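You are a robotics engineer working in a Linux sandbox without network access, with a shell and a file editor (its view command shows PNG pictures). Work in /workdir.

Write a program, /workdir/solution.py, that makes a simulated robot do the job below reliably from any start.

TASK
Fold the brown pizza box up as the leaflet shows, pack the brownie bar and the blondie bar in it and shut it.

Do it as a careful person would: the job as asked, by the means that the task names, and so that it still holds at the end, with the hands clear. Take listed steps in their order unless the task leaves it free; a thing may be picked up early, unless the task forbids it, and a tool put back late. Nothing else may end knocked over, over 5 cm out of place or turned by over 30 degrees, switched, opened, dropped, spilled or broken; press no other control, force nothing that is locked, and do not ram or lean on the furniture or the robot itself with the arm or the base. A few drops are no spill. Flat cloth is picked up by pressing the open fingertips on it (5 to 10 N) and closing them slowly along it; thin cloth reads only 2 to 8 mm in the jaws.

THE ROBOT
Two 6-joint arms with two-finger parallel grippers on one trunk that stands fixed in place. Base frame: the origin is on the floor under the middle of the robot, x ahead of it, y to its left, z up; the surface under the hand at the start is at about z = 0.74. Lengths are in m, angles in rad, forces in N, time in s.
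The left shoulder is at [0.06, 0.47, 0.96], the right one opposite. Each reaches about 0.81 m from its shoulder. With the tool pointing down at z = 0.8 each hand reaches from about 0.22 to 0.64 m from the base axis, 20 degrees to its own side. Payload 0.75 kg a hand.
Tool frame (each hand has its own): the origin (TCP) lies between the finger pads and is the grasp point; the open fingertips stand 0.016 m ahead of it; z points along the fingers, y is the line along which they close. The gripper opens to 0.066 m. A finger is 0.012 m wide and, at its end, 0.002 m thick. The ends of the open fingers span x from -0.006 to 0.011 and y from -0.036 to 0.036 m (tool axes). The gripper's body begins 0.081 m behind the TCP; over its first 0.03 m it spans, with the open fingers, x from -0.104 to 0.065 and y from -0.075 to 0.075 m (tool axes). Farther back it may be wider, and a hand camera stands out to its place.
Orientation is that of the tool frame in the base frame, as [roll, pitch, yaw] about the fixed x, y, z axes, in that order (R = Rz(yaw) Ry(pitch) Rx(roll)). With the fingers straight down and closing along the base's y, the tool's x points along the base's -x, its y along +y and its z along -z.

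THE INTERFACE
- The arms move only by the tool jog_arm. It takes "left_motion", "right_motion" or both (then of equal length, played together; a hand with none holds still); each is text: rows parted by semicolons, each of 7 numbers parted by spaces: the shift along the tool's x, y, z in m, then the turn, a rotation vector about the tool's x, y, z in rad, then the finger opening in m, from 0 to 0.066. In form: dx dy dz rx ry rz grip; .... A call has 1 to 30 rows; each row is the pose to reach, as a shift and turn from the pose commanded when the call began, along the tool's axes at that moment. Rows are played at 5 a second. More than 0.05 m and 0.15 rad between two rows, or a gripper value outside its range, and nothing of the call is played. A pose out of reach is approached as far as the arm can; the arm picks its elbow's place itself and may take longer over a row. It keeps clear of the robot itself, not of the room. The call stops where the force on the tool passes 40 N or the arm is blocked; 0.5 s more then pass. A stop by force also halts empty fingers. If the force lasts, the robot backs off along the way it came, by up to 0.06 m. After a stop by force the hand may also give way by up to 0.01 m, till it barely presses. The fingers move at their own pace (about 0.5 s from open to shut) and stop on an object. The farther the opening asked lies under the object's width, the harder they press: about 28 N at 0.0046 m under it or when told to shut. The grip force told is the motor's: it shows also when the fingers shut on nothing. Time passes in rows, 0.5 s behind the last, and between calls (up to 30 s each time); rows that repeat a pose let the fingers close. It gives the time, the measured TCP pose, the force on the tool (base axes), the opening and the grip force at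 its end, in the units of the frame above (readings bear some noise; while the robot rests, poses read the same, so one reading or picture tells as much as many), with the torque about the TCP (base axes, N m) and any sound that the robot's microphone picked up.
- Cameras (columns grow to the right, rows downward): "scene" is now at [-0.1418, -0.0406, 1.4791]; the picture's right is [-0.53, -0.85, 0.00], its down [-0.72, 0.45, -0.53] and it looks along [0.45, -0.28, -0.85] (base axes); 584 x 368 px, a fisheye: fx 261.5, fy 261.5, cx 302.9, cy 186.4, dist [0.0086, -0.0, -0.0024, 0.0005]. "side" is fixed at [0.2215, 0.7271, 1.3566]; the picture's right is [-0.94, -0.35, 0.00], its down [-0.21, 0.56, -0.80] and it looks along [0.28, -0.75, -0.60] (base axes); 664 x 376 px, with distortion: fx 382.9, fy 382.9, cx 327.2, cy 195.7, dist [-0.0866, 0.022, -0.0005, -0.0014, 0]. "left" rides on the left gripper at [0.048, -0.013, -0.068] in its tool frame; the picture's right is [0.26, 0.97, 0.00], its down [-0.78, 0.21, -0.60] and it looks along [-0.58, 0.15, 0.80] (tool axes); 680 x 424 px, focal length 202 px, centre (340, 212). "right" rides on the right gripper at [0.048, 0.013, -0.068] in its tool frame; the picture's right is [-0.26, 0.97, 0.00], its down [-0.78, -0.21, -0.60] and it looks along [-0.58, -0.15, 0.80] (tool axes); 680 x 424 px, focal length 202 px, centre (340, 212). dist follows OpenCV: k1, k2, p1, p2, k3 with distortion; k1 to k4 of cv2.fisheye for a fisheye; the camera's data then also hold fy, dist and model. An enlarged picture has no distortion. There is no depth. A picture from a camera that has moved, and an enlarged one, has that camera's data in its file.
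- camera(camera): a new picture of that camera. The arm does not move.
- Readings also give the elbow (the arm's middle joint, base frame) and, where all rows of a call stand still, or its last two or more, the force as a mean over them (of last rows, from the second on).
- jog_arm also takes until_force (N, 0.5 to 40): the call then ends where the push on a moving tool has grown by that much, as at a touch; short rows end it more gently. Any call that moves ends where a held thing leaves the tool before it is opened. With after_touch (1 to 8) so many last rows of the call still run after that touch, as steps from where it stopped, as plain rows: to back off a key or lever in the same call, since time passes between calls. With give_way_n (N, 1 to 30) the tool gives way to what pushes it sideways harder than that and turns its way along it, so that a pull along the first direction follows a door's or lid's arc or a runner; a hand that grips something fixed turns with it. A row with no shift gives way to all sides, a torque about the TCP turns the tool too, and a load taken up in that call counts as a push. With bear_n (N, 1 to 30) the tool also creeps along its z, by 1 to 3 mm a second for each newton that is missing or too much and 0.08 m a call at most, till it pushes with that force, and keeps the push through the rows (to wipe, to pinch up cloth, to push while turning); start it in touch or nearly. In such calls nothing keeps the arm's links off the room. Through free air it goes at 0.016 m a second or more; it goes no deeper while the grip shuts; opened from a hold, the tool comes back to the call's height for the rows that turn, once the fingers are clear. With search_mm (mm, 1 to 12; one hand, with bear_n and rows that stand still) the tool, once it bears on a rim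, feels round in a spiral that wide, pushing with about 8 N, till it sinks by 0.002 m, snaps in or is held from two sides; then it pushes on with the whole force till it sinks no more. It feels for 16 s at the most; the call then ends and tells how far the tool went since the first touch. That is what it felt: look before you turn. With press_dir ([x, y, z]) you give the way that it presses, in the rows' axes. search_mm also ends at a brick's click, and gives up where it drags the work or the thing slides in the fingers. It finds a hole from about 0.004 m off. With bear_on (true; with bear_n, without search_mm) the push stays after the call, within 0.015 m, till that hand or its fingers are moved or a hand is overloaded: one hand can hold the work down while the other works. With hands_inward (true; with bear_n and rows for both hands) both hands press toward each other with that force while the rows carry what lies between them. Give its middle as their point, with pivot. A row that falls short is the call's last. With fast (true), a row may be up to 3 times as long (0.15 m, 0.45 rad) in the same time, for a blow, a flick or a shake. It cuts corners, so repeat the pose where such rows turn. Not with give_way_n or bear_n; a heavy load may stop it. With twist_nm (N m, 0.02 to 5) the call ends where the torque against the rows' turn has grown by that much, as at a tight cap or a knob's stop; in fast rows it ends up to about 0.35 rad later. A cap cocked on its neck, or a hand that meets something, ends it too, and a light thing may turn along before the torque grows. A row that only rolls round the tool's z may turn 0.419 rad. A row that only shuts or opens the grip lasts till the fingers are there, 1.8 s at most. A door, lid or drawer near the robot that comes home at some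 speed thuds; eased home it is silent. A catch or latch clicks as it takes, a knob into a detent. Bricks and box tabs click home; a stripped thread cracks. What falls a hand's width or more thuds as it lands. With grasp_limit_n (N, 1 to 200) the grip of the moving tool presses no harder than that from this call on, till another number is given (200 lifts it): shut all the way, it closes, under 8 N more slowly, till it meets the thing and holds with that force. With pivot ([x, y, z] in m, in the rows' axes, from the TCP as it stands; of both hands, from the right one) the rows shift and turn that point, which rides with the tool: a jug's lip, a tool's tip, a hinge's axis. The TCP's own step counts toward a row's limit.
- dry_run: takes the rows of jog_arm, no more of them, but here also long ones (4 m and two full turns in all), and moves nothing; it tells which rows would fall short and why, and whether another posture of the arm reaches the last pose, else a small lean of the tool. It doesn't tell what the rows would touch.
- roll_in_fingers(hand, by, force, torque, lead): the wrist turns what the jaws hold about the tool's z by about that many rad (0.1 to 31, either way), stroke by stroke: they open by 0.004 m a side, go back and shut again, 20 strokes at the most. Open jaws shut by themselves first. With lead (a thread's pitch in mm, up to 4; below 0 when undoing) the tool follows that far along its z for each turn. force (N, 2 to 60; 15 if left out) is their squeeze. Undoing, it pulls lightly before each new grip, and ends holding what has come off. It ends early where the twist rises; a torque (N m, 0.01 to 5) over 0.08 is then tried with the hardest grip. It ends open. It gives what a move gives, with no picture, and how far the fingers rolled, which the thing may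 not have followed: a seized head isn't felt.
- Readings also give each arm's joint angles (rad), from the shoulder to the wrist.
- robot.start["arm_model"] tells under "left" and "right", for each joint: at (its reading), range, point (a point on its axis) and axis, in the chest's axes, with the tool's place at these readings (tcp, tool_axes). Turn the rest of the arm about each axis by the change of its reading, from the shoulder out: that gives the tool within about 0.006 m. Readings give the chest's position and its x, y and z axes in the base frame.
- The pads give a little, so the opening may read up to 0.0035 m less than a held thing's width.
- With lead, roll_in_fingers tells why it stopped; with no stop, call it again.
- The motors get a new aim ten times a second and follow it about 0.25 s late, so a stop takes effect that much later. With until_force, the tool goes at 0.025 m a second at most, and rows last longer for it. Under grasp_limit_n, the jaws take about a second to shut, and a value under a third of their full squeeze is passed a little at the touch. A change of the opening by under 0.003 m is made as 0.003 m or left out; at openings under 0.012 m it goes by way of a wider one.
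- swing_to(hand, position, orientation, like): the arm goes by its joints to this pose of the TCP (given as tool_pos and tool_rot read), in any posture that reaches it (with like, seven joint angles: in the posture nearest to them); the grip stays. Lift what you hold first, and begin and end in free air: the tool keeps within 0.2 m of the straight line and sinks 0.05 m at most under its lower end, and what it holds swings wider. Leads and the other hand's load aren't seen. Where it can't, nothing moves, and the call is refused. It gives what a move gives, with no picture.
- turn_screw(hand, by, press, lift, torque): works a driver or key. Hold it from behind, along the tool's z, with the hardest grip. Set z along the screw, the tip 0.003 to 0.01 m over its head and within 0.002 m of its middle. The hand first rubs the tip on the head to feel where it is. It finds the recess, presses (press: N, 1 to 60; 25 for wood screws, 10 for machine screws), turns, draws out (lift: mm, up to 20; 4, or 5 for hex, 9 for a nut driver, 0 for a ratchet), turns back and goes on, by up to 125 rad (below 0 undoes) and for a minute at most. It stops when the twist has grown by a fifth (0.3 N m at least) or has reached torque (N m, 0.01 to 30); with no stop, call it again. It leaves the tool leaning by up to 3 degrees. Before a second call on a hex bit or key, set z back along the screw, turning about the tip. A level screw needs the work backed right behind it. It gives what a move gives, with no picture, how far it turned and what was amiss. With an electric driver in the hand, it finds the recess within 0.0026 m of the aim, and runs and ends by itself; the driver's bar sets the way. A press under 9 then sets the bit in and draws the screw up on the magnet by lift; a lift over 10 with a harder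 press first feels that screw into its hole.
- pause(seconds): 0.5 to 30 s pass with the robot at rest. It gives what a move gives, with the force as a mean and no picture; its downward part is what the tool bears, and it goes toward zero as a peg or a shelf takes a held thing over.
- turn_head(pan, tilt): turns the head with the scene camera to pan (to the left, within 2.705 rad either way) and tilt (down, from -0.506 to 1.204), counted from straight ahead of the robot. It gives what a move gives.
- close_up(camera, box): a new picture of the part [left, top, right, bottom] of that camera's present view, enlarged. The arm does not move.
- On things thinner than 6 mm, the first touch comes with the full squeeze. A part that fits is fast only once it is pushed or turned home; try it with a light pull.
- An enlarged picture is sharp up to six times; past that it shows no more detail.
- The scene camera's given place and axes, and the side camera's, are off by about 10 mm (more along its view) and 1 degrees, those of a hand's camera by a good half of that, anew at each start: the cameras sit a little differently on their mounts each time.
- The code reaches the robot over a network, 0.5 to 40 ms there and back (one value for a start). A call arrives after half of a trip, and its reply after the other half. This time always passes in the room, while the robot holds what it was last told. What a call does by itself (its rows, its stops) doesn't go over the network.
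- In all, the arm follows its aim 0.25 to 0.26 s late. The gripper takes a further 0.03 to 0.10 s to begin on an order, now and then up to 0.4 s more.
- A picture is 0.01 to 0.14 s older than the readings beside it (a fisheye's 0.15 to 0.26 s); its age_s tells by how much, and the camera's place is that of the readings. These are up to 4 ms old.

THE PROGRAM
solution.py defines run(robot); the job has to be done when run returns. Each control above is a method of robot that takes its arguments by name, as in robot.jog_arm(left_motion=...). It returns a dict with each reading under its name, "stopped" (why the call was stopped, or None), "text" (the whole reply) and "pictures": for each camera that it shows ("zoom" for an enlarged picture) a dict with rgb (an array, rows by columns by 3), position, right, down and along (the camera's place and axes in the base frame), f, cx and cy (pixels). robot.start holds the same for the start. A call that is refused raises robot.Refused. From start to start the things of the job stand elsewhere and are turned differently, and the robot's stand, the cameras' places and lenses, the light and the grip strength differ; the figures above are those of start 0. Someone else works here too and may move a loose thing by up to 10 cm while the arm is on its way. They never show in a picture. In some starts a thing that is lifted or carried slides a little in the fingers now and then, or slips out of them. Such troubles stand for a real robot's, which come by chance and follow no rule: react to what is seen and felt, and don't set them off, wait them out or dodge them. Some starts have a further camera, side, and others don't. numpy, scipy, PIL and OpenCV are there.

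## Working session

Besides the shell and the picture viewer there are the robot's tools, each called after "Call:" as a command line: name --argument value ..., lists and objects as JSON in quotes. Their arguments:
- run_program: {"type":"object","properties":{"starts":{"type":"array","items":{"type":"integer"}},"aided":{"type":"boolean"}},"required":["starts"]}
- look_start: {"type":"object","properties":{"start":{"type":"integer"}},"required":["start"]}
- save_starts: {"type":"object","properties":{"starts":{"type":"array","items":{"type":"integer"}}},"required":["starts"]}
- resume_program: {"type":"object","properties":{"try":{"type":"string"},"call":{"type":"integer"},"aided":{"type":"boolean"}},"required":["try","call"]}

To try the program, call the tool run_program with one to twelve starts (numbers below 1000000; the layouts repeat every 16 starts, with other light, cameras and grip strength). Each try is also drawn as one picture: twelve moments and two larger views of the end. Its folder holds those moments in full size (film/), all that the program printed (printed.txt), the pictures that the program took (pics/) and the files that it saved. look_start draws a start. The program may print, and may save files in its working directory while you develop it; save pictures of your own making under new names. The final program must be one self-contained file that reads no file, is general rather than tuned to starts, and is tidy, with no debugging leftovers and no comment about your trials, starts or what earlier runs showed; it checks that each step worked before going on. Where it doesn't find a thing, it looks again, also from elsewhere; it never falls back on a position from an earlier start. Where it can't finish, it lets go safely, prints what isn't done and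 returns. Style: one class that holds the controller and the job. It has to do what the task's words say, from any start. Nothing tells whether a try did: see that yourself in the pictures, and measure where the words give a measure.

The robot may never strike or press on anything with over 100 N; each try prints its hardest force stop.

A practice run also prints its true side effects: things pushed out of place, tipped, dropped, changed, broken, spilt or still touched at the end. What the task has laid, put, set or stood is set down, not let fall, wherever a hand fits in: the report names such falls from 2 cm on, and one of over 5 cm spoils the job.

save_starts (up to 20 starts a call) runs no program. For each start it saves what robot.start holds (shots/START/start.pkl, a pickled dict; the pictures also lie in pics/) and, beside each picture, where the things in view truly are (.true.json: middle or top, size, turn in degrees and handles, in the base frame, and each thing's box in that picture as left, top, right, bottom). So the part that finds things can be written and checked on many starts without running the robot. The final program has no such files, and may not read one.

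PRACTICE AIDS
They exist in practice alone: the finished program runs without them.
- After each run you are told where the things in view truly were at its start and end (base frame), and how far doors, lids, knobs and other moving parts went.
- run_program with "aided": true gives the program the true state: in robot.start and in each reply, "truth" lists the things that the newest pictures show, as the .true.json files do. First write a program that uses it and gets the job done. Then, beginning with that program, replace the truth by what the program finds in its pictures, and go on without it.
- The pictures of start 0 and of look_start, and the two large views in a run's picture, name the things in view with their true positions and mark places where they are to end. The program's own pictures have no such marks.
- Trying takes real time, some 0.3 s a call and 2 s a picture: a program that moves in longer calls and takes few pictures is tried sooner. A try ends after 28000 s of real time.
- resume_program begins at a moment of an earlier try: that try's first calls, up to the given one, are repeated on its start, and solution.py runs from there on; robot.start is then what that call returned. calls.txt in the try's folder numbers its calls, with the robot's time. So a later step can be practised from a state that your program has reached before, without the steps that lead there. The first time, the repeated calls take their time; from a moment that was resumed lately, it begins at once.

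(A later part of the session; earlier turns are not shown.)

```bash
cd /workdir && sed -n 1,530p job.py
```

```text
"""Folds a flat pizza box, packs two bars into it and shuts it.

Lengths are in mm and fold angles in degrees. The box's frame has its origin under the middle of
the floor panel, u across the blank (away from the robot), v toward the lid and z up.
"""
import itertools
import re
from types import SimpleNamespace

import cv2
import numpy as np
from scipy.ndimage import gaussian_filter1d, map_coordinates
from scipy.optimize import least_squares
from scipy.spatial import cKDTree
from scipy.spatial.transform import Rotation

U, V, Z = np.eye(3)
NONE = np.zeros(3)
TABLE = 740.0

# The arms: joint ranges, and how the soft joints sag, stick and yield.
JOINT_LOW = np.array([-3.05, -1.81, 0.33, -3.05, -1.83, -3.05])
JOINT_HIGH = np.array([3.05, 1.22, 3.1, 3.05, 2.2, 3.05])
JOINT_SAG = np.array([0, 17, 11, 0, 2, 0]) * 1e-3
JOINT_STICK = np.array([6, 14, 8, 5, 5, 6]) * 1e-3
JOINT_STIFFNESS = np.array([75.0, 250, 240, 70, 90, 30])
FLANGE = np.array([[0.0, 0, 1], [0, 1, 0], [-1, 0, 0]])
OPEN = 66.0
TIP = np.array([1.5, 0, 16])
UPRIGHT = np.array([0, 0, 0, 0, 1.5, 0])
HAND = np.array([(x, y * side, z) for x, y, z in ((66, 28, -64), (66, 28, -100), (35, 75, -81), (-104, 22, -81)) for side in (-1, 1)])
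# How far ahead and how high the plate that carries the arms reaches.
PLATE = (180, 833)

# The blank: panel -> (parent, outline). The outline's first and last corners lie on its hinge.
CARD = 1.8
PANELS = {
    'floor': (None, [(-91, -94.6), (91, -94.6), (91, 94.6), (-91, 94.6)]),
    'front': ('floor', [(-91, -94.6), (-91, -146.6), (91, -146.6), (91, -94.6)]),
    'top': ('front', [(-88.5, -146.6), (-88.5, -151.3), (88.5, -151.3), (88.5, -146.6)]),
    'inner': ('top', [(-88.5, -151.3), (-85.5, -202.3), (-67, -202.3), (-66, -204.5), (-33, -204.5),
                      (-32, -202.3), (32, -202.3), (33, -204.5), (66, -204.5), (67, -202.3),
                      (85.5, -202.3), (88.5, -151.3)]),
    'back': ('floor', [(91, 94.6), (91, 146.7), (-91, 146.7), (-91, 94.6)]),
    'lid': ('back', [(87.6, 146.7), (87.6, 329.3), (-87.6, 329.3), (-87.6, 146.7)]),
    'flap': ('lid', [(83.5, 329.3), (71.5, 374.3), (-71.5, 374.3), (-83.5, 329.3)]),
    'far side': ('floor', [(91, -92.1), (143, -92.1), (143, 92.1), (91, 92.1)]),
    'far front ear': ('far side', [(93, -92.1), (93, -152.5), (131.5, -152.5), (141.5, -133), (141.5, -92.1)]),
    'far back ear': ('far side', [(141.5, 92.1), (141.5, 130), (131.5, 149), (93, 149), (93, 92.1)]),
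    'far wing': ('lid', [(87.6, 151.5), (96, 153), (106, 159.5), (114, 168), (122, 181), (132.5, 201),
                         (132.5, 307.3), (87.6, 325)]),
}
PANELS.update({name.replace('far', 'near'): (parent.replace('far', 'near'), [(-u, v) for u, v in outline[::-1]])
               for name, (parent, outline) in PANELS.items() if 'far' in name})
NUMBERS = {name: number for number, name in enumerate(PANELS)}
SLOTS = [np.array([(31.5 * k, -89), (68.5 * k, -92.5)]) for k in (-1, 1)]
SIDES = {'near': -1, 'far': 1}

# Where both arms reach the walls, and the lid, best: x, y and turn.
WALL_WORK = np.array([402.0, 8, 4])
LID_WORK = np.array([415.0, -35, 10])
GAZES = ((0.05, 0.95), (-0.35, 0.95), (0.35, 0.95))
# The way of the finger that swings the lid over: its distance from the hinge, the back wall's and the lid's angle.
# A lid whose crease is already bent is pushed at the hinge, or its wings would strike the back ears.
FRESH_SWING = ((168, 40, 10), (168, 50, 12), (165, 60, 16), (160, 70, 22), (100, 76, 24), (52, 83, 26), (54, 90, 30),
               (56, 91, 36), (60, 91, 45), (64, 91, 51), (68, 91, 57), (72, 90, 64))
BENT_SWING = ((168, 33, 41), (165, 43, 43), (160, 52, 44), (90, 56, 44), (4, 60, 43), (2, 75, 42), (2, 91, 42),
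              (20, 91, 45), (30, 91, 51), (45, 91, 57), (60, 90, 64))

# The way of the two fingertips that roll the inner wall over: v and z of the one on it and of the one behind the front wall.
# Once the wall's crease is bent it no longer pulls the front wall up, which the finger behind has to do.
FRESH_ROLL = ((-187, 66, -225, 26), (-148, 76, -182, 38), (-127, 86, -158, 48), (-105, 89, -134, 52), (-85, 88, -114, 48),
              (-73, 83, -108, 44), (-64, 73, -108, 44), (-60, 62, -110, 43), (-60, 53, -112, 42), (-75, 51, -115, 42),
              (-80, 40, -112, 38))
BENT_ROLL = ((-187, 66, -225, 26), (-150, 72, -183, 32), (-126, 77, -157, 37), (-107, 78, -138, 38), (-89, 79, -120, 40),
             (-77, 77, -108, 41), (-70, 67, -106, 42), (-67, 59, -106, 42), (-67, 52, -107, 42), (-76, 50, -112, 41),
             (-79, 40, -110, 38))
PINCH = ((-79, 30, -108, 29), (-80, 18, -105, 18), (-85, 17, -100, 17))
# How the front wall and the lid may have come to rest.
FRONT_STATES = [dict(zip(('front', 'top', 'inner'), angles)) for angles in (
    (90, 88, 92), (85, 35, 92), (50, 28, 70), (50, 6, 42), (45, 3, 22), (22, 3, 26), (0, 6, 34), (0, 3, 18), (0, 0, 0))]
LOCKED = {**FRONT_STATES[0], **{name: 89.5 for name in PANELS if re.search('front ear|side', name)}}
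LID_STATES = [dict(zip(('back', 'lid'), angles)) for angles in (
    (88, 92), (88, 85), (88, 77), (85, 62), (65, 48), (48, 42), (35, 40), (20, 38), (45, 20), (30, 8), (15, 0), (0, 0))]

AJAR_STATES = [dict(zip(('back', 'lid', 'flap'), angles)) for angles in (
    (0, 0, 0), (0, 2, 12), (0, 5, 25), (0, 7, 40), (0, 15, 10), (15, 7, 3), (28, 7, 3), (42, 7, 3))]

BAR = np.array([121.0, 51, 20])
BARS = ('brownie', 'blondie')


class Setback(Exception):
    """A move was stopped, or a step did not work."""


def sin(degrees):
    return np.sin(np.radians(degrees))


def cos(degrees):
    return np.cos(np.radians(degrees))


def unit(vector):
    return vector / np.linalg.norm(vector, axis=-1, keepdims=True)


def dot(first, second):
    return np.sum(first * second, -1)


def spin(vector):
    """The rotation matrix of a rotation vector."""
    return cv2.Rodrigues(np.asarray(vector, float))[0]


def turn(axis, degrees):
    return spin(axis * np.radians(degrees))


def spin_of(matrix):
    return Rotation.from_matrix(matrix).as_rotvec()


def tool_axes(fingers, closing):
    """The tool's axes with the fingers along one direction, closing as nearly as may be along another."""
    z = unit(np.asarray(fingers, float))
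    y = unit(closing - z * (z @ closing))
    return np.column_stack([np.cross(y, z), y, z])


def forward(joints, sign):
    """The TCP, the tool's axes and the TCP's Jacobian (m per rad) of the arm on that side."""
    point, axes, hinges = np.array([60, 470.0 * sign, 960]), np.eye(3), []
    links = ((-sign * Z, NONE), (V, (60, 0, 300)), (V, (300, 0, 0)), (-sign * U, NONE), (V, NONE),
             (-sign * U, (199.7, 0, 0)))
    for angle, (axis, link) in zip(joints - [0, 0, np.pi / 2, 0, 0, 0], links):
        hinges.append((axes @ axis, point))
        axes = axes @ spin(axis * angle)
        point = point + axes @ link
    directions, places = np.array(hinges).transpose(1, 0, 2)
    return point, axes @ FLANGE, np.cross(directions, point - places).T / 1000


def inverse(point, axes, sign, near):
    """The joint angles, nearest to the given ones, that put the tool there."""
    wrist = point - axes[:, 2] * 199.7 - [60, 470 * sign, 960]
    upper, kink = np.hypot(60, 300), np.arctan2(60, 300)
    reach = np.clip(np.linalg.norm(wrist), 50, upper + 299.99)
    waist = -sign * np.arctan2(wrist[1], wrist[0])
    shoulder = np.arccos(unit(wrist)[2]) - np.arccos((upper ** 2 + reach ** 2 - 9e4) / (2 * upper * reach)) - kink
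    elbow = np.pi - np.arccos((upper ** 2 + 9e4 - reach ** 2) / (600 * upper)) + kink
    rest = (spin(-sign * waist * Z) @ spin((shoulder + elbow - np.pi / 2) * V)).T @ axes @ FLANGE.T
    postures = [np.array([waist, shoulder, elbow, -sign * np.arctan2(k * rest[1, 0], -k * rest[2, 0]),
                          k * np.arccos(np.clip(rest[0, 0], -1, 1)), -sign * np.arctan2(k * rest[0, 1], k * rest[0, 2])])
                for k in (1, -1)]
    return min(postures, key=lambda joints: abs(joints - near).sum())


def project(view, points):
    """Pixel places of points given in the base frame; NaN behind the camera."""
    x, y, z = np.moveaxis((points - view.place) @ view.axes, -1, 0)
    z = np.where(z > 5, z, np.nan)
    x, y = x / z, y / z
    if view.fisheye is not None:
        radius = np.hypot(x, y) + 1e-9
        angle = np.arctan(radius)
        scale = angle * np.polyval([*view.fisheye[::-1], 1], angle ** 2) / radius
        x, y = x * scale, y * scale
    return np.stack([x, y], -1) * view.focal + view.centre


def moved(view, shift, rotation):
    """A view with its camera shifted and turned."""
    return SimpleNamespace(**{**vars(view), 'place': view.place + shift, 'axes': rotation @ view.axes})


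def is_robot(red, blue):
    """Whether pixels are as dark or as grey as the robot."""
    return (red < 0.25) | (red < 0.55) & (red < 1.15 * blue)


def sample(image, pixels):
    """A picture's values at rows of pixel places; 0 outside it."""
    places = np.float32(np.clip(np.nan_to_num(pixels, nan=-9.0), -9, 9999) - 0.5).reshape(len(pixels), -1, 2)
    return cv2.remap(np.float32(image), places, None, cv2.INTER_LINEAR).reshape(pixels.shape[:-1] + image.shape[2:])


def hinge_of(name):
    """A point on a panel's hinge and the hinge's direction, in the flat blank."""
    first, last = (np.array([*PANELS[name][1][k], CARD / 2]) for k in (0, -1))
    return first, unit(first - last)


def carried_by(name):
    """The numbers of a panel and of all that hang on it."""
    children = [child for child, (parent, _) in PANELS.items() if parent == name]
    return [NUMBERS[name], *itertools.chain(*map(carried_by, children))]


def panel_poses(box, angles):
    """The rotations and the shifts that carry the panels from the flat blank to the base frame."""
    poses = {'floor': (turn(Z, box[2]), np.array([box[0], box[1], TABLE]))}
    for name, (parent, _) in PANELS.items():
        if parent:
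            point, direction = hinge_of(name)
            fold = turn(direction, angles.get(name, 0))
            axes, shift = poses[parent]
            poses[name] = axes @ fold, axes @ (point - fold @ point) + shift
    return [np.array(part) for part in zip(*poses.values())]


def edge_points(poses):
    """Where the points along the blank's edges are in the base frame."""
    axes, shifts = (part[EDGES.panel] for part in poses)
    return np.einsum('nij,nj->ni', axes, EDGES.place) + shifts


def sweep(name, first, last):
    """States in which a fold stands at angles all over a range."""
    return [{name: angle} for angle in np.linspace(first, last, 2 + int(abs(last - first)) // 16)]


def blank_map():
    """The number of the panel at each place of the flat blank, at half a mm a cell; 0 beside it."""
    cells = np.zeros((1600, 800), np.uint8)
    for number, (_, outline) in enumerate(PANELS.values(), 1):
        cv2.fillPoly(cells, [np.int32((np.array(outline) + (200, 400)) * 32 - 8)], number, shift=4)
    return cells


def blank_edges():
    """Points along the blank's cuts and creases: panel number, place, direction and whether a crease."""
    rows = []
    for number, (name, (parent, outline)) in enumerate(PANELS.items()):
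        hinges = [np.array([line[0], line[-1]]) for owner, line in PANELS.values() if owner == name] + SLOTS
        corners = np.array(outline, float)
        for k, (first, last) in enumerate(zip(corners, np.roll(corners, -1, 0))):
            count = int(np.linalg.norm(last - first) / 5)
            for part in (np.arange(count) + 1) / (count + 1):
                place = first + (last - first) * part
                if not any((place > hinge.min(0) - 3).all() and (place < hinge.max(0) + 3).all() for hinge in hinges):
                    rows.append((number, *place, CARD / 2, *unit(last - first), 0, parent and k == len(corners) - 1))
    rows = np.array(rows, float)
    return SimpleNamespace(panel=rows[:, 0].astype(int), place=rows[:, 1:4], along=rows[:, 4:7], crease=rows[:, 7] > 0)


BLANK, EDGES = blank_map(), blank_edges()
PARENTS = np.array([NUMBERS[parent or name] for name, (parent, _) in PANELS.items()])


def blank_panel(places):
    """The panel's number (from 1) at places of the flat blank."""
    cells = np.clip(np.nan_to_num((places[..., :2] + (200, 400)) * 2), 0, (799, 1599)).astype(int)
    return BLANK[cells[..., 1], cells[..., 0]]


def first_panel(poses, eye, points):
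    """Which panel the rays from the eye through points meet first (-1: none), and how far behind them."""
    rays, lengths = unit(points - eye), np.linalg.norm(points - eye, axis=-1)
    panel, depth = np.full(len(points), -1), np.full(len(points), np.inf)
    for number, (axes, shift) in enumerate(zip(*poses)):
        start, ways = (eye - shift) @ axes, rays @ axes
        far = (CARD / 2 - start[2]) / np.where(abs(ways[:, 2]) > 1e-6, ways[:, 2], 1e-6)
        hit = (far > 0) & (far < depth) & (blank_panel(start + ways * far[:, None]) == number + 1)
        panel[hit], depth[hit] = number, far[hit]
    return panel, depth - lengths


def peaks(scores, offsets, floor):
    """For each row of scores, where its best lies and whether that is a clear inner peak."""
    best = scores.argmax(1)
    return offsets[best], (scores.max(1) > floor) & (best > 0) & (best < len(offsets) - 1)


def across(pixels, ahead, seen):
    """The distances of seen places from the lines through pixels and the pixels ahead of them."""
    way, gap = unit(ahead - pixels), seen - pixels
    return np.nan_to_num(gap[:, 0] * way[:, 1] - gap[:, 1] * way[:, 0])


class PizzaBoxPacker:
    """Drives both arms through the whole job."""

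    def __init__(self, robot):
        self.robot = robot
        self.reading = robot.start
        self.box = WALL_WORK
        self.angles = {name: 0.0 for name in PANELS if name != 'floor'}
        self.locked = False
        self.clicks = 0
        self.passes = 0
        self.carrier = None
        self.packed = {}
        self.tints = {'left': [], 'right': [], 'scene': []}
        self.scene_error = NONE, np.eye(3)
        self.overview = None
        self.left, self.right = self.arms = [self.new_arm('left', 1), self.new_arm('right', -1)]

    # ------------------------------------------------------------------ arms

    def new_arm(self, name, sign):
        arm = SimpleNamespace(name=name, sign=sign, offsets=np.zeros(6), mount=np.zeros(6), grip=OPEN)
        self.restart(arm)
        return arm

    def restart(self, arm):
        """Drops an arm's queued rows and plans on from where it stands."""
        arm.aim, arm.rows, arm.force, arm.way = self.joints(arm), [], NONE, np.zeros(6)
        arm.sent = arm.aim - JOINT_SAG

    def other(self, arm):
        return self.left if arm is self.right else self.right

    def call(self, control, **arguments):
        reply = getattr(self.robot, control)(**arguments)
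        if 'left_tool_pos' in reply:
            self.reading = reply
        self.clicks += reply['text'].count('click')
        return reply

    def joints(self, arm):
        """The joint angles as read, refined by the finer reading of the tool's pose."""
        axes = Rotation.from_euler('xyz', self.reading[arm.name + '_tool_rot']).as_matrix()
        coarse = np.delete(self.reading[arm.name + '_joint angles'], 2)
        return inverse(1000 * np.array(self.reading[arm.name + '_tool_pos']), axes, arm.sign, coarse)

    def opening(self, arm):
        return 1000 * self.reading[arm.name + '_grip_width']

    def box_frame(self, box=None):
        x, y, yaw = self.box if box is None else box
        return np.array([x, y, TABLE]), turn(Z, yaw)

    def pose(self, arm, tip=NONE, joints=None):
        """Where a point of the tool is, and the tool's axes, in the box's frame."""
        point, axes, _ = forward((self.joints(arm) if joints is None else joints) + arm.offsets, arm.sign)
        origin, frame = self.box_frame()
        return (point + axes @ tip - origin) @ frame, frame.T @ axes

    def solve(self, arm, point, axes, near=None):
        """The joint angles for a pose of the TCP. At the end of its reach the tool leans a little."""
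        def misses(joints):
            place, turned, _ = forward(joints + arm.offsets, arm.sign)
            return np.append(place - point + (turned - axes) @ TIP, 30 * spin_of(axes.T @ turned))

        origin, frame = self.box_frame()
        point, axes = origin + frame @ point, frame @ axes
        joints = inverse(point, axes, arm.sign, (arm.aim if near is None else near) + arm.offsets) - arm.offsets
        if (joints < JOINT_LOW).any() or (joints > JOINT_HIGH).any():
            joints = least_squares(misses, np.clip(joints, JOINT_LOW + 0.01, JOINT_HIGH - 0.01),
                                   bounds=(JOINT_LOW, JOINT_HIGH), ftol=1e-4).x
            self.note_lean(arm, misses(joints))
            if np.linalg.norm(misses(joints)) > 9:
                raise Setback('a pose is out of reach')
        return joints

    def queue(self, arm, joints, grip, force):
        """Adds a row. Its command leads the joints by what makes up for their sag and friction and adds a push."""
        arm.way = np.clip(arm.way + (joints - arm.aim) / 0.002, -1, 1)
        arm.aim, arm.grip, arm.force = joints, grip, force
        torque = forward(joints, arm.sign)[2].T @ self.box_frame()[1] @ force
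        last = arm.rows[-1][0] if arm.rows else arm.sent
        command = joints - JOINT_SAG + JOINT_STICK * arm.way + torque / JOINT_STIFFNESS
        (start, start_axes, _), (end, end_axes, _) = forward(last, arm.sign), forward(command, arm.sign)
        rows = 1 + int(max(np.linalg.norm(end - start) / 44, np.linalg.norm(spin_of(start_axes.T @ end_axes)) / 0.146))
        arm.rows += [(row, grip, command - joints) for row in np.linspace(last, command, rows + 1)[1:]]

    def line(self, arm, point=None, axes=None, tip=TIP, grip=None, force=NONE, step=20.0, rows=1):
        """Queues a straight move of a point of the tool; what is left out stays as it is."""
        start, start_axes = self.pose(arm, tip, arm.aim)
        start_grip, start_force = arm.grip, arm.force
        shift = NONE if point is None else point - start
        twist = NONE if axes is None else spin_of(start_axes.T @ axes)
        widen = 0 if grip is None else grip - start_grip
        rows = int(np.ceil(max(rows, np.linalg.norm(shift) / step, np.linalg.norm(twist) / 0.12,
                               np.linalg.norm(force - start_force) / 4)))
        for part in np.arange(1, rows + 1) / rows:
            now = start_axes @ spin(twist * part)
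            self.queue(arm, self.solve(arm, start + shift * part - now @ tip, now), start_grip + widen * part,
                       start_force + (force - start_force) * part)

    def swing(self, arm, point, axes, tip=TIP, grip=None):
        """Queues a move by the joints through free air."""
        start = arm.aim
        goal = self.solve(arm, point - axes @ tip, axes, near=UPRIGHT)
        places = [forward(start + (goal - start) * part, arm.sign) for part in np.linspace(0, 1, 6)]
        effort = max(max(np.linalg.norm(b[0] - a[0]) / 28, np.linalg.norm(spin_of(a[1].T @ b[1])) / 0.115)
                     for a, b in zip(places, places[1:]))
        rows = int(5 * effort) + 1
        for part in np.arange(1, rows + 1) / rows:
            self.queue(arm, start + (goal - start) * part, arm.grip if grip is None else grip, NONE)

    def motion(self, arm, count):
        """So many of an arm's queued rows as text for jog_arm."""
        start, start_axes, _ = forward(arm.sent, arm.sign)
        texts = []
        for joints, grip, _ in (arm.rows + arm.rows[-1:] * count)[:count]:
            point, axes, _ = forward(joints, arm.sign)
            row = (*(point - start) @ start_axes / 1000, *spin_of(start_axes.T @ axes), np.clip(grip, 0, OPEN) / 1000)
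            texts.append(' '.join(f'{value:.6f}' for value in row))
        return '; '.join(texts)

    def rejoin(self, arm, command):
        """Takes up an arm's remaining rows from another command than the planned one."""
        arm.sent = command
        arm.rows[:0] = [((command + joints) / 2, grip, lead) for joints, grip, lead in arm.rows[:1]]

    def play(self, **options):
        """Plays the queued rows of both arms together. A call ends early where the jaws lose something or an
        arm falls short; the rows then go on from there."""
        shortfalls = 0
        while moving := [arm for arm in self.arms if arm.rows]:
            count = min(30, max(len(arm.rows) for arm in moving))
            reply = self.call('jog_arm', **{arm.name + '_motion': self.motion(arm, count) for arm in moving}, **options)
            if lost := re.search(r'row (\d+).*held thing', reply['stopped'] or ''):
                for arm in self.arms:
                    arm.rows = arm.rows[int(lost[1]) - 1:] or arm.rows[-1:] or [(arm.sent, arm.grip, arm.sent - arm.aim)]
                    self.rejoin(arm, self.joints(arm) - JOINT_SAG)
            elif reply['stopped']:
                for arm in self.arms:
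                    self.restart(arm)
                raise Setback(reply['stopped'])
            else:
                short = dict(re.findall(r'(left|right) hand out of reach.*?row (\d+)', reply['text']))
                played = min([count, *map(int, short.values())])
                for arm in moving:
                    (arm.sent, _, lead), arm.rows = arm.rows[:played][-1], arm.rows[played:]
                    if arm.name in short:
                        self.rejoin(arm, self.joints(arm) + lead)
                        shortfalls += 1
                if shortfalls > 5:
                    raise Setback('an arm cannot go its way')

    def settle(self, *arms, tries=2):
        """Plays the rows, which end in free air, and corrects what the arms fell short by."""
        def miss(arm, goal):
            return np.linalg.norm(self.pose(arm, TIP)[0] - self.pose(arm, TIP, goal)[0])

        pending = [(arm, arm.aim) for arm in arms]
        for _ in range(tries):
            for arm, goal in pending:
                self.queue(arm, goal, arm.grip, NONE)
            self.play()
            for arm, goal in pending:
                reached = self.joints(arm)
                arm.sent, arm.aim = arm.sent + reached - goal, reached
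                self.note_miss(arm, miss(arm, goal))
            pending = [(arm, goal) for arm, goal in pending if miss(arm, goal) > 1.5]
        if any(miss(arm, goal) > 40 for arm, goal in pending):
            raise Setback('an arm is off its course')

    def facing(self, arm, fingers, closing):
        """Tool axes with the jaws along that line and the camera on the shoulder's side."""
        axes = tool_axes(fingers, closing)
        return axes if axes[:, 0] @ self.homeward(arm) > 0 else axes @ turn(Z, 180)

    def homeward(self, arm):
        """The level direction from the box to an arm's shoulder, in the box's frame."""
        origin, frame = self.box_frame()
        return unit((np.array([60, 470 * arm.sign, TABLE]) - origin) @ frame)

    def within_reach(self, arm, point, axes):
        """A place for the fingertips, drawn toward the shoulder as far as it takes to keep the elbow bent."""
        origin, frame = self.box_frame()
        for step in range(0, 200, 5):
            place = point + step * self.homeward(arm)
            if inverse(origin + frame @ (place - axes @ TIP), frame @ axes, arm.sign, UPRIGHT)[2] > 0.48:
                break
        return place

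    def rise(self, arm, height):
        point, axes = self.pose(arm, TIP, arm.aim)
        for level in np.linspace(point[2], height, 1 + max(0, int(np.ceil((height - point[2]) / 40))))[1:]:
            above = np.array([*point[:2], level])
            self.line(arm, self.within_reach(arm, above, axes) if level > 70 else above)

    def skyline(self, first, last, angles):
        """How high the box, so folded, stands near the way between two points."""
        points = edge_points(panel_poses(NONE, angles))
        gaps = np.linalg.norm(points[:, None, :2] - np.linspace(first, last, 12)[:, :2], axis=2).min(1)
        return np.max(points[gaps < 70, 2], initial=TABLE) - TABLE

    def travel(self, arm, point, axes, tip=TIP, grip=None, height=90):
        """Queues a move up, over the box and down to a pose."""
        if height >= 90:
            height = max(height, self.skyline(self.pose(arm, TIP, arm.aim)[0], point, self.angles) + 35)
        self.rise(arm, height)
        above = point + Z * max(0, height - point[2]) + axes @ (TIP - tip)
        self.swing(arm, self.within_reach(arm, above, axes), axes, grip=grip)
        self.line(arm, point, axes, tip)

    def park(self, *arms):
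        origin, frame = self.box_frame()
        for arm in arms:
            point = (np.array([320, 330 * arm.sign, TABLE + 260]) - origin) @ frame
            self.travel(arm, point, frame.T @ tool_axes(-Z, V), grip=OPEN, height=130)
        self.play()

    def stand_by(self, arm):
        """Takes a hand up and back toward its shoulder, out of the other's way."""
        self.travel(arm, np.array([20, 200 * arm.sign, 140.0]), self.facing(arm, -Z - 0.15 * self.homeward(arm), U))
        self.play()

    def limit_grip(self, arm, newtons):
        self.play()
        self.line(arm)
        self.play(grasp_limit_n=newtons)

    def withdraw(self):
        """Lets go of whatever the hands touch, setting a held bar down first, and parks them."""
        arms = sorted(self.arms, key=lambda arm: -arm.force[2])
        for arm in arms:
            arm.rows, arm.aim, arm.force = [], self.joints(arm), NONE
            arm.grip = 0 if self.holds_bar(arm) else self.opening(arm)
        for arm in arms:
            self.line(arm, rows=2)
            point, axes = self.pose(arm, TIP)
            if self.holds_bar(arm):
                point[2] = 10
                self.line(arm, point, step=6)
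            if point[2] < 200:
                self.line(arm, grip=min(self.opening(arm) + 25, OPEN), rows=4)
                self.line(arm, self.within_reach(arm, point - 55 * axes[:, 2], axes), step=12)
            self.limit_grip(arm, 200)
        self.carrier = None
        self.park(*self.arms)

    # ---------------------------------------------------------------- seeing
```

```bash
cd /workdir && sed -n 855,1370p job.py
```

```text
        for name in ('back', 'lid', 'flap'):
            if best.share < 0.8 and name in folds:
                states = [{name: best.angles[name] + more} for more in (0, -14, -7, 7, 14)]
                best = best_of(states, best.box, best.angles, (15, 8, 4, 2))
        return best

    def update(self, views, choices, slack):
        """Takes the box's place and folds from views of the hands' cameras and one of the scene camera."""
        views = [*views, self.box_view()]
        fit = self.interpret(views, choices, slack)
        self.note_fit(views, fit, choices, slack)
        if fit.share < 0.58:
            raise Setback('the box is not where it was')
        self.box, self.angles = fit.box, fit.angles
        return fit.views

    def locate(self, arm, *choices):
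        """Finds the box and its folds from where a hand is, and its place as that hand has to reckon with it."""
        view = self.hand_view(arm)
        true = self.update([view], choices, 5)[0]
        error = true.place - view.place + 100 * (true.axes - view.axes)[:, 2]
        self.box = self.box - (*error[:2], 0)

    def hover(self, arm, point, axes, tip=TIP, grip=None, choices=()):
        """Goes to a place near the work and finds the box anew from there."""
        self.travel(arm, point, axes, tip, grip)
        self.settle(arm, tries=1)
        self.locate(arm, *choices)

    def look(self, *choices):
        """Finds the box and its folds from high above, with each hand that has room there. The hands end parked."""
        self.park(*self.arms)
        views, rough = [], self.interpret([self.box_view()], choices, 10)
        for arm in self.arms:
            home = self.homeward(arm)
            if self.skyline(70 * home, 200 * home, rough.angles) < 155:
                axes = self.facing(arm, 0.1 * home - Z, np.cross(Z, home))
                self.travel(arm, self.within_reach(arm, 70 * home + 175 * Z, axes), axes)
                self.settle(arm, tries=1)
                views.append(self.hand_view(arm))
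                self.park(arm)
        return self.update(views, choices, 10)

    def find_anew(self, *choices):
        """Finds the box again, wherever it now is."""
        self.survey(30, choices[0])
        self.look(*choices)

    def on_panel(self, name, spot, angles=None):
        """Where a spot of the flat blank now is in the box's frame, and how its panel is turned."""
        axes, shift = (part[NUMBERS[name]] for part in panel_poses(NONE, {**self.angles, **(angles or {})}))
        return axes @ (*spot, CARD / 2) + shift - TABLE * Z, axes

    # --------------------------------------------------------------- folding

    def hold(self, arm, u, v, lean, force=25, closing=U):
        """Presses the floor of the box on the table with shut fingers; afresh, if they have been shoved."""
        pressing = arm.force.any() and np.linalg.norm(self.reading[arm.name + '_force']) < force + 8
        if pressing and np.linalg.norm(self.pose(arm, TIP)[0] - (u, v, 0)) < 20:
            return
        axes = self.facing(arm, -np.array([*lean, 1]), closing)
        self.travel(arm, np.array([u, v, 15.0]), axes, grip=0, height=15 if arm.force.any() else 90)
        self.settle(arm, tries=1)
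        self.line(arm, np.array([u, v, 4.0]), step=6)
        self.line(arm, force=-force * Z)
        self.play()
        self.note(f"hold {force} {np.round(self.reading[arm.name + '_force'])}", arm)

    def carry(self, arms, goal, pull):
        """Moves the hands that hold the box along with it to a goal, and makes up for what they lag behind."""
        start, holds = self.box, [(self.pose(arm, TIP)[0], *self.pose(arm, TIP, arm.aim), arm.force) for arm in arms]
        steps = int(max(np.linalg.norm(goal[:2] - start[:2]) / 6, abs(goal[2] - start[2]) / 1.5)) + 1
        for part in np.arange(1, steps + 1) / steps:
            self.box = start + (goal - start) * part
            for arm, (_, point, axes, press) in zip(arms, holds):
                way = unit(point - self.pose(arm, TIP, arm.aim)[0])
                self.queue(arm, self.solve(arm, point - axes @ TIP, axes), 0, press + pull * way)
        for _ in range(2):
            self.play()
            for arm, (touch, *_) in zip(arms, holds):
                lag = np.clip(touch - self.pose(arm, TIP)[0], -15, 15) * (1, 1, 0)
                self.note(f'lag {lag}')
                self.line(arm, self.pose(arm, TIP, arm.aim)[0] + lag, force=arm.force, step=6)
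        self.play()
        for arm in arms:
            arm.aim = self.joints(arm)

    def drag(self, goal, leeway=20):
        """Slides the box to a goal if it is far off: by its front wall once that is locked, else under two fingertips."""
        for attempt in range(3):
            if np.linalg.norm((goal - self.box) * (1, 1, 2.5)) < (14 if attempt else leeway):
                return
            if self.locked:
                self.clamp(0, 1)
                self.carry([self.right], goal, 0)
                self.unclamp()
            else:
                for arm, v in zip(self.arms, (85, -130) if max(self.angles.values()) < 12 else (200, -25)):
                    for u, lean in itertools.product((0, 25, 50, 75), np.outer((0.3, 0.45, 0.12), self.homeward(arm))):
                        if self.comfortable(arm, np.array([u, v, 0]), self.facing(arm, -Z - lean, U)):
                            break
                    self.hold(arm, u, v, lean[:2], force=14)
                    arm.aim = self.joints(arm)
                    self.line(arm, force=-9 * Z)
                self.play()
                self.carry(self.arms, goal, 3.5)
                for arm in self.arms:
                    self.let_go(arm)
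                self.play()
            self.look()

    def let_go(self, arm, height=90):
        self.line(arm, rows=2)
        self.rise(arm, height)

    def hook(self, arm, inward, lean):
        """Tool axes and fingertip corner for catching an edge with the inside of the outer finger."""
        along = np.cross(Z, inward)
        along = along * np.sign(along @ self.homeward(arm))
        skew = unit(inward - 0.25 * along)
        fingers = unit(-Z * cos(lean) - np.cross(np.cross(skew, along), skew) * sin(lean) + 0.11 * skew)
        axes = self.facing(arm, fingers, unit(skew + 0.11 * Z))
        return axes, np.array([6.2 if axes[2, 0] < 0 else -3.3, -np.sign(axes[:, 1] @ inward) * OPEN / 2, 16])

    def catch(self, arm, edge, inward, corner, push):
        """Slides a fingertip over the table against a flat panel's edge and presses on it, so that friction
        can lift the panel. Returns where the fingertip then is."""
        holder = self.other(arm)
        self.line(arm, edge - 8 * inward + 8 * Z, tip=corner, step=12)
        self.line(arm, edge - 8 * inward - 4 * Z, tip=corner, step=4)
        self.play()
        arm.aim = self.joints(arm)
        level = self.pose(arm, corner)[0][2] * Z
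        self.note(f'level {level[2]:.1f}')
        self.line(arm, edge + 3 * inward + level, tip=corner, force=4 * inward - 2 * Z, step=2.5)
        self.play()
        self.note('caught', arm, corner, edge)
        arm.aim = self.joints(arm)
        self.line(arm, force=push * inward - 2 * Z, rows=4)
        self.line(holder, force=holder.force[2] * Z - 0.5 * push * inward, rows=4)
        return self.pose(arm, corner)[0]

    def pry(self, arm, states, edge, inward, radius, lean):
        """Gets a flat panel off the table. Friction carries it up and leaves it ajar; a second, lighter
        stroke then has its edge on the face of the finger."""
        axes, corner = self.hook(arm, inward, lean)
        holder, pressing = self.other(arm), self.other(arm).force
        for attempt in range(7):
            spot, push = edge + np.cross(Z, inward) * 5 * (attempt % 3), 14.0 + min(attempt, 3)
            outside = spot - 8 * inward
            self.travel(arm, outside + 55 * Z, axes, corner, OPEN, height=55 if attempt else 90)
            self.settle(arm, tries=1)
            self.locate(arm, states)
            if sum(self.angles[name] for name in states[0]) > 15:
                return
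            start = self.catch(arm, spot, inward, corner, push)
            for rise in (1, 2, 3.5, 5.5, 8, 11, 14, 17, 20, 23):
                angle = np.degrees(np.arcsin(rise / radius))
                goal = start + radius * (1 - cos(angle)) * inward + rise * Z
                self.line(arm, goal, tip=corner, force=push * (cos(angle) * inward - sin(angle) * Z) + min(3, rise / 8) * Z)
            self.play()
            self.note('lift', arm, corner, goal)
            self.line(holder, force=pressing - 2 * inward, rows=3)
            self.line(arm, goal + 2 * Z, tip=corner, rows=3)
            self.line(arm, outside + goal[2] * Z, tip=corner)
            self.line(arm, outside, tip=corner, step=8)
            self.line(arm, edge + 2 * inward, tip=corner, step=5)
            for angle in np.arange(8, 69, 6):
                goal = edge + (radius * (1 - cos(angle)) + 2) * inward + max(0, radius * sin(angle) - 9) * Z
                self.line(arm, goal, tip=corner, force=np.interp(angle, (25, 70), (7, 2)) * inward, step=6)
            self.play()
            self.note('scoop', arm, corner, goal)
            self.line(holder, force=pressing)
            self.line(arm, outside + goal[2] * Z, tip=corner)
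        raise Setback('a panel would not come off the table')

    def bend(self, name, goal, peak, stroke):
        """Bends a crease to a peak, farther if need be, until it springs back to about its goal."""
        for attempt in itertools.count():
            if self.angles[name] > goal - 5:
                return
            if attempt == 3:
                raise Setback(f'the {name} does not stay up')
            stroke(name, peak)
            if self.angles[name] > 0.75 * goal:
                peak += min(goal - self.angles[name], 8)

    def pry_side(self, name):
        sign = SIDES[name.split()[0]]
        arm, v = self.left if sign > 0 else self.right, 57 - 7 * sign
        self.stand_by(arm)
        self.hold(self.other(arm), -70 * sign, v, (-0.05 - 0.27 * sign, 0.08 - 0.55 * sign), force=27)
        self.pry(arm, sweep(name, 0, 40), np.array([143.0 * sign, v, 0]), -sign * U, 52, 23 + 9 * sign)

    def crease_side(self, name, peak):
        """Bends a side wall far over and holds it there, so that it springs back to about upright."""
        sign = SIDES[name.split()[0]]
        arm = self.left if sign > 0 else self.right
        if arm.force.any():
            self.stand_by(arm)
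        self.hold(self.other(arm), *((-20, -70, (-0.12, -0.4)) if sign > 0 else (40, 84, (-0.1, 0.55))))
        inward, hinge = -sign * U, np.array([91.0 * sign, 62 * arm.sign, CARD / 2])
        axes, corner = self.hook(arm, inward, 23 + 9 * sign)

        def wall(angle, radius=38):
            return hinge + radius * (sin(angle) * Z - cos(angle) * inward) - sin(angle) * inward - cos(angle) * Z

        self.hover(arm, wall(15, 62) + 50 * Z, axes, corner, OPEN)
        self.line(arm, wall(15, 60), axes, corner)
        for angle in np.linspace(30, 125, 12):
            self.line(arm, wall(angle), tip=corner)
        self.settle(arm, tries=1)
        self.note('125', arm, corner, wall(125))
        self.line(arm, wall(peak), tip=corner, rows=3)
        self.settle(arm, tries=3)
        self.call('pause', seconds=4)
        self.note('peak', arm, corner, wall(peak))
        self.line(arm, wall(105), tip=corner)
        self.line(arm, wall(60, 42), tip=corner)
        self.rise(arm, 90)
        self.settle(arm, tries=1)
        self.locate(arm, sweep(name, 86, 30))

    def raise_sides(self):
        self.drag(WALL_WORK)
        for name in ('near side', 'far side'):
            if self.angles[name] < 15:
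                self.pry_side(name)
        for name in ('far side', 'near side'):
            self.bend(name, 85, 141, self.crease_side)

    def pinch_fold(self, arm, name, spot, fingers, camera, peak, seconds=4):
        """Pinches a panel at a spot and bends it over its hinge, so that it springs back to 0.6 of that."""
        def grasp(angle, back=0):
            sides = {side: np.interp(angle, (60, 120), (self.angles[side], 89)) for side in ('near side', 'far side')}
            point, axes = self.on_panel(name, spot, {**sides, name: angle})
            return point - back * (axes @ jaws)[:, 2], axes @ jaws

        jaws = tool_axes(fingers, np.cross(fingers, camera))
        self.hover(arm, *grasp(self.angles[name], 55), grip=36)
        start = self.angles[name]
        self.line(arm, *grasp(start), step=12)
        self.line(arm, grip=0)
        self.line(arm, rows=3)
        for angle in np.linspace(start, peak, int(peak - start) // 6 + 1):
            self.line(arm, *grasp(angle))
        self.play()
        self.call('pause', seconds=seconds)
        self.note('peak', arm, TIP, grasp(peak)[0])
        for angle in np.linspace(peak, 0.6 * peak, 10):
            self.line(arm, *grasp(angle))
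        self.line(arm, grip=OPEN / 2)
        self.line(arm, rows=2)
        self.line(arm, *grasp(0.6 * peak, 60), grip=OPEN)
        self.settle(arm, tries=1)
        self.locate(arm, [{name: angle} for angle in (0.6 * peak - 4, 0.45 * peak, start)])

    def fold_ear(self, name, peak):
        which, end, _ = name.split()
        arm, sign = self.right if end == 'front' else self.left, SIDES[which]
        if end == 'front':
            self.hold(self.left, 40, 84, (-0.1, 0.55))
        else:
            self.stand_by(arm)
            self.clamp(6 - 62 * sign, 15)
        fingers = -sign * U - 0.12 * (1 + sign) * arm.sign * V
        self.pinch_fold(arm, name, (119 * sign, 127 * arm.sign), fingers, sign * arm.sign * V, peak)
        if end == 'back':
            self.stand_by(arm)
            self.unclamp()

    def fold_front_ears(self):
        self.drag(WALL_WORK)
        for which in SIDES:
            self.bend(which + ' front ear', 75, 135, self.fold_ear)

    def raise_front(self):
        arm = self.right
        self.hold(self.left, 40, 84, (-0.1, 0.55))
        if self.angles['front'] > 30:
            return
        self.pry(arm, FRONT_STATES[-3:], np.array([76, -202.3, 0]), V, 54, 8)
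        axes = self.facing(arm, -Z + 0.55 * V, V)
        corner = TIP - V * np.sign(axes[1, 1]) * OPEN / 2
        self.line(arm, np.array([0, -215.0, 55]), axes, corner)
        self.line(arm, np.array([0, -212.0, 5]), tip=corner, step=10)
        self.line(arm, np.array([0, -178.0, 7]), tip=corner, step=8)
        for angle in range(12, 91, 6):
            self.line(arm, np.array([0, -95.5 - 72 * cos(angle), 72 * sin(angle)]), tip=corner, force=V * angle / 70)
        self.settle(arm, tries=1)
        self.call('pause', seconds=3)
        self.note('front up', arm, corner)
        self.line(arm, np.array([0, -135.0, 65]), tip=corner)
        self.line(arm, np.array([0, -185.0, 65]), tip=corner)
        self.rise(arm, 125)
        self.settle(arm, tries=1)
        self.locate(arm, FRONT_STATES[-5:])
        if self.angles['front'] < 30:
            raise Setback('the front wall did not come up')

    def astride(self, upper, lower):
        """The right hand's pose that has its fingertips at two points, one either side of a crease along u."""
        return dict(point=(upper + lower) / 2, grip=np.linalg.norm(upper - lower),
                    axes=self.facing(self.right, np.cross(upper - lower, U), upper - lower))

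    def roll_inner_wall(self):
        """One finger pushes the inner wall over and, when that is level, draws the front wall back against
        the other finger, so that the ears slip under. A first pass only bends the crease, and where the
        wall lands on the ears the next one goes a little aside. The jaws end shut on the double wall."""
        def pose(step):
            return self.astride(np.array([55.0, step[0] + shift, step[1]]), np.array([55.0, step[2] + shift, step[3]]))

        def sinks(steps, level):
            for step in steps:
                self.line(arm, **pose(step), step=8, rows=3)
            self.line(arm, rows=5)
            self.play()
            self.note(f'roll {self.passes} {self.opening(arm):.0f}', arm)
            return self.pose(arm, TIP)[0][2] < level

        arm, shift = self.right, 0
        self.travel(arm, **pose(FRESH_ROLL[0]))
        self.settle(arm, tries=1)
        for _ in range(6):
            way = FRESH_ROLL if self.passes < 2 else BENT_ROLL
            shift = 0 if self.passes < 2 else (3, -6, 0, -3)[self.passes % 4]
            self.passes += 1
            if self.passes == 1:
                sinks(way[1:-1], 0)
            elif sinks(way[1:], 55) and sinks(PINCH[:1], 43):
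                break
            for step in way[8::-1]:
                self.line(arm, **pose(step), step=12)
            self.play()
            self.note('back')
        else:
            raise Setback('the inner wall catches on the ears')
        shift = 0
        sinks(PINCH[1:], 0)
        self.line(arm, grip=0, rows=3)
        self.line(arm, rows=4)
        self.play()
        self.note(f'pinch {self.opening(arm):.1f}', arm)
        if self.pose(arm, TIP)[0][2] > 40 or not 3.8 < self.opening(arm) < 9:
            raise Setback('the inner wall did not come down')

    def press_tabs(self):
        """Presses on top of the lightly pinched double wall until its tabs sit in their slots."""
        arm, spot, aside = self.left, np.array([-64, -90, 57.0]), np.array([-70, 30, 110.0])
        self.let_go(arm)
        self.limit_grip(self.right, 3)
        self.travel(arm, aside, self.facing(arm, np.array([0.5, -0.4, -1]), U), grip=0)
        self.line(arm, spot + 18 * Z)
        self.settle(arm)
        self.line(arm, spot, step=5)
        self.line(arm, force=-30 * Z)
        self.line(arm, rows=3)
        self.play()
        self.note(f'pressed {self.opening(self.right):.1f}', arm)
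        self.line(self.right, grip=OPEN, rows=3)
        self.play(grasp_limit_n=200)
        self.let_go(arm, 75)
        self.line(arm, aside)
        self.stand_by(arm)
        self.rise(self.right, 90)

    def lock_front(self):
        """Raises the front wall and rolls the inner wall over the ears, until the tabs are heard or seen to be in."""
        def latched():
            return self.angles['front'] > 80 and (self.clicks > 1 or self.angles['top'] + self.angles['inner'] > 172)

        self.drag(WALL_WORK)
        if not latched():
            self.raise_front()
            self.clicks = 0
            self.roll_inner_wall()
            self.press_tabs()
            self.look([LOCKED, *FRONT_STATES[1:]])
        if not latched():
            raise Setback('the tabs did not catch')
        self.locked = True
        self.angles.update(LOCKED)

    def fold_back_ears(self):
        self.drag(WALL_WORK)
        for which in SIDES:
            self.bend(which + ' back ear', 73, 150, self.fold_ear)

    def clamp(self, u, force):
        """Holds the box down by its front wall with the right hand."""
        arm = self.right
        self.travel(arm, np.array([u, -92.3, 33]), self.facing(arm, -Z, V), grip=40)
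        self.settle(arm)
        self.line(arm, grip=0, rows=4)
        self.line(arm, force=-force * Z)
        self.play()

    def unclamp(self):
        self.line(self.right, rows=2)
        self.line(self.right, grip=40, rows=4)
        self.rise(self.right, 90)

    def firm_front(self):
        """Presses the top of the front wall level again, since clamping makes it ride up."""
        arm, spot = self.right, np.array([0, -92.3, 56])
        self.hover(arm, spot + 35 * Z, self.facing(arm, -Z, U), grip=0)
        self.line(arm, spot + 10 * Z)
        self.settle(arm)
        self.line(arm, spot, step=5)
        self.line(arm, force=-25 * Z)
        self.line(arm, force=arm.force, rows=3)
        self.play()
        self.note(f"firmed {np.round(self.reading[arm.name + '_force'])}", arm)
        self.let_go(arm)

    def pry_lid(self):
        """Lifts the flat lid by friction on the flap's edge, so far that it stays ajar."""
        arm, edge = self.left, np.array([0, 374.3, 0])
        axes, corner = self.hook(arm, -V, 8)
        for attempt in range(7):
            self.hold_floor()
            self.hover(arm, edge + 40 * V + 130 * Z, axes, corner, OPEN, [AJAR_STATES])
            if self.on_panel('flap', edge[:2])[0][2] > 15:
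                return
            self.hover(arm, edge + 8 * V + 45 * Z, axes, corner)
            start = self.catch(arm, edge + 5 * (attempt % 3) * U, -V, corner, 13)
            for angle in (0.3, 0.6, 1, 1.5, 2.2, 3, 4, 5, *range(7, 30, 2), *range(30, 52, 3)):
                along = cos(angle) * V + sin(angle) * Z
                self.line(arm, start + 227.6 * (along - V), tip=corner, force=-np.interp(angle, (30, 50), (13, 6)) * along)
            self.play()
            self.note('up', arm, corner, start + 227.6 * (along - V))
            self.line(self.right, force=self.right.force[2] * Z)
            self.line(arm, rows=10)
            for angle, radius in ((42, 235), (33, 255), (28, 285)):
                self.line(arm, (0, 146.7, 0) + radius * (cos(angle) * V + sin(angle) * Z), tip=corner)
        raise Setback('the lid would not come off the table')

    def raise_back(self):
        """Takes the lid by its flap and pulls the back wall upright with it."""
        arm, ajar, pressing = self.left, self.angles['back'] + self.angles['lid'], self.right.force

        def grasp(back, away=0):
            lid, flap = (np.interp(back, (0, 40, 90), angles) for angles in ((ajar, 8, 10), (50 - ajar, 15, -20)))
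            point, axes = self.on_panel('flap', (0, 350), {'back': back, 'lid': lid, 'flap': flap})
            return point + away * axes[:, 1], self.facing(arm, -axes[:, 1], axes[:, 2])

        axes = grasp(0)[1]
        lower = TIP - V * np.sign(axes[2, 1]) * 20
        outside, under = (np.maximum(self.on_panel('flap', (0, v))[0] + shift, (-np.inf, 0, 2))
                          for v, shift in ((374, 14 * (V - Z)), (355, -9 * Z)))
        self.line(self.right, force=pressing / 2)
        self.travel(arm, outside + 6 * Z, axes, lower, grip=40, height=outside[2] + 60)
        self.settle(arm, tries=1)
        self.line(arm, outside, tip=lower, step=4)
        self.line(arm, under, tip=lower, step=6)
        self.line(arm, *grasp(0), grip=0, rows=6)
        self.line(arm, rows=3)
        self.play()
        self.note('pinched', arm)
        for back in range(0, 91, 5):
            self.line(self.right, force=pressing * np.interp(back, (25, 60), (0.5, 1)), rows=2)
            self.line(arm, *grasp(back), force=np.interp(back, (20, 70), (0, 6)) * (cos(back) * V + sin(back) * Z))
        self.play()
        self.call('pause', seconds=4)
        self.note('held', arm)
        for back in range(85, 49, -5):
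            self.line(arm, *grasp(back))
        self.line(arm, grip=40, rows=3)
        self.line(arm, *grasp(50, 70), grip=OPEN)
        self.settle(arm, tries=1)
        self.locate(arm, AJAR_STATES)

    def raise_lid(self):
        if self.angles['back'] < 15:
            self.drag(LID_WORK)
            self.firm_front()
            self.pry_lid()
            self.raise_back()
        if self.angles['back'] < 15:
            raise Setback('the back wall did not come up')

    def hold_floor(self):
        """Holds the box down while its lid is worked on, unless the bars weigh it down."""
        if not self.packed:
            self.hold(self.right, 0, -20, (-0.1, -0.35), force=21, closing=V)

    def fold_wing(self, name, peak):
        """Bends a wing in two strokes. Half way up it is seen face on or edge on, which tells its angle
        less well than the stroke does. The second stroke pushes back a flap that already stands."""
        sign = SIDES[name.split()[0]]
        self.hold_floor()
        if self.angles[name] < 28:
            self.pinch_fold(self.left, name, (122 * sign, 297), -V + 0.12 * sign * U, sign * U, 100, 0.5)
            if self.angles[name] < 12:
                return
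            self.angles[name] = 52.0
        self.pinch_fold(self.left, name, (125 * sign, 299), -V - (0.3 * sign + 0.04) * U, sign * U, peak, 12)
        if self.angles['flap'] > 30:
            self.look(sweep('flap', 0, 64))

    def fold_flap(self, name, peak):
        self.hold_floor()
        self.pinch_fold(self.left, name, (0, 355), -V, -U, peak)

    def fold_lid(self):
        self.drag(LID_WORK, 30)
        for which in SIDES:
            self.bend(which + ' wing', 91, 154, self.fold_wing)
        self.bend('flap', 60, 115, self.fold_flap)
        self.park(*self.arms)

    # --------------------------------------------------------------- packing

    def in_box(self, place):
        """A place and turn on the table as a point and axes in the box's frame."""
        origin, frame = self.box_frame()
```

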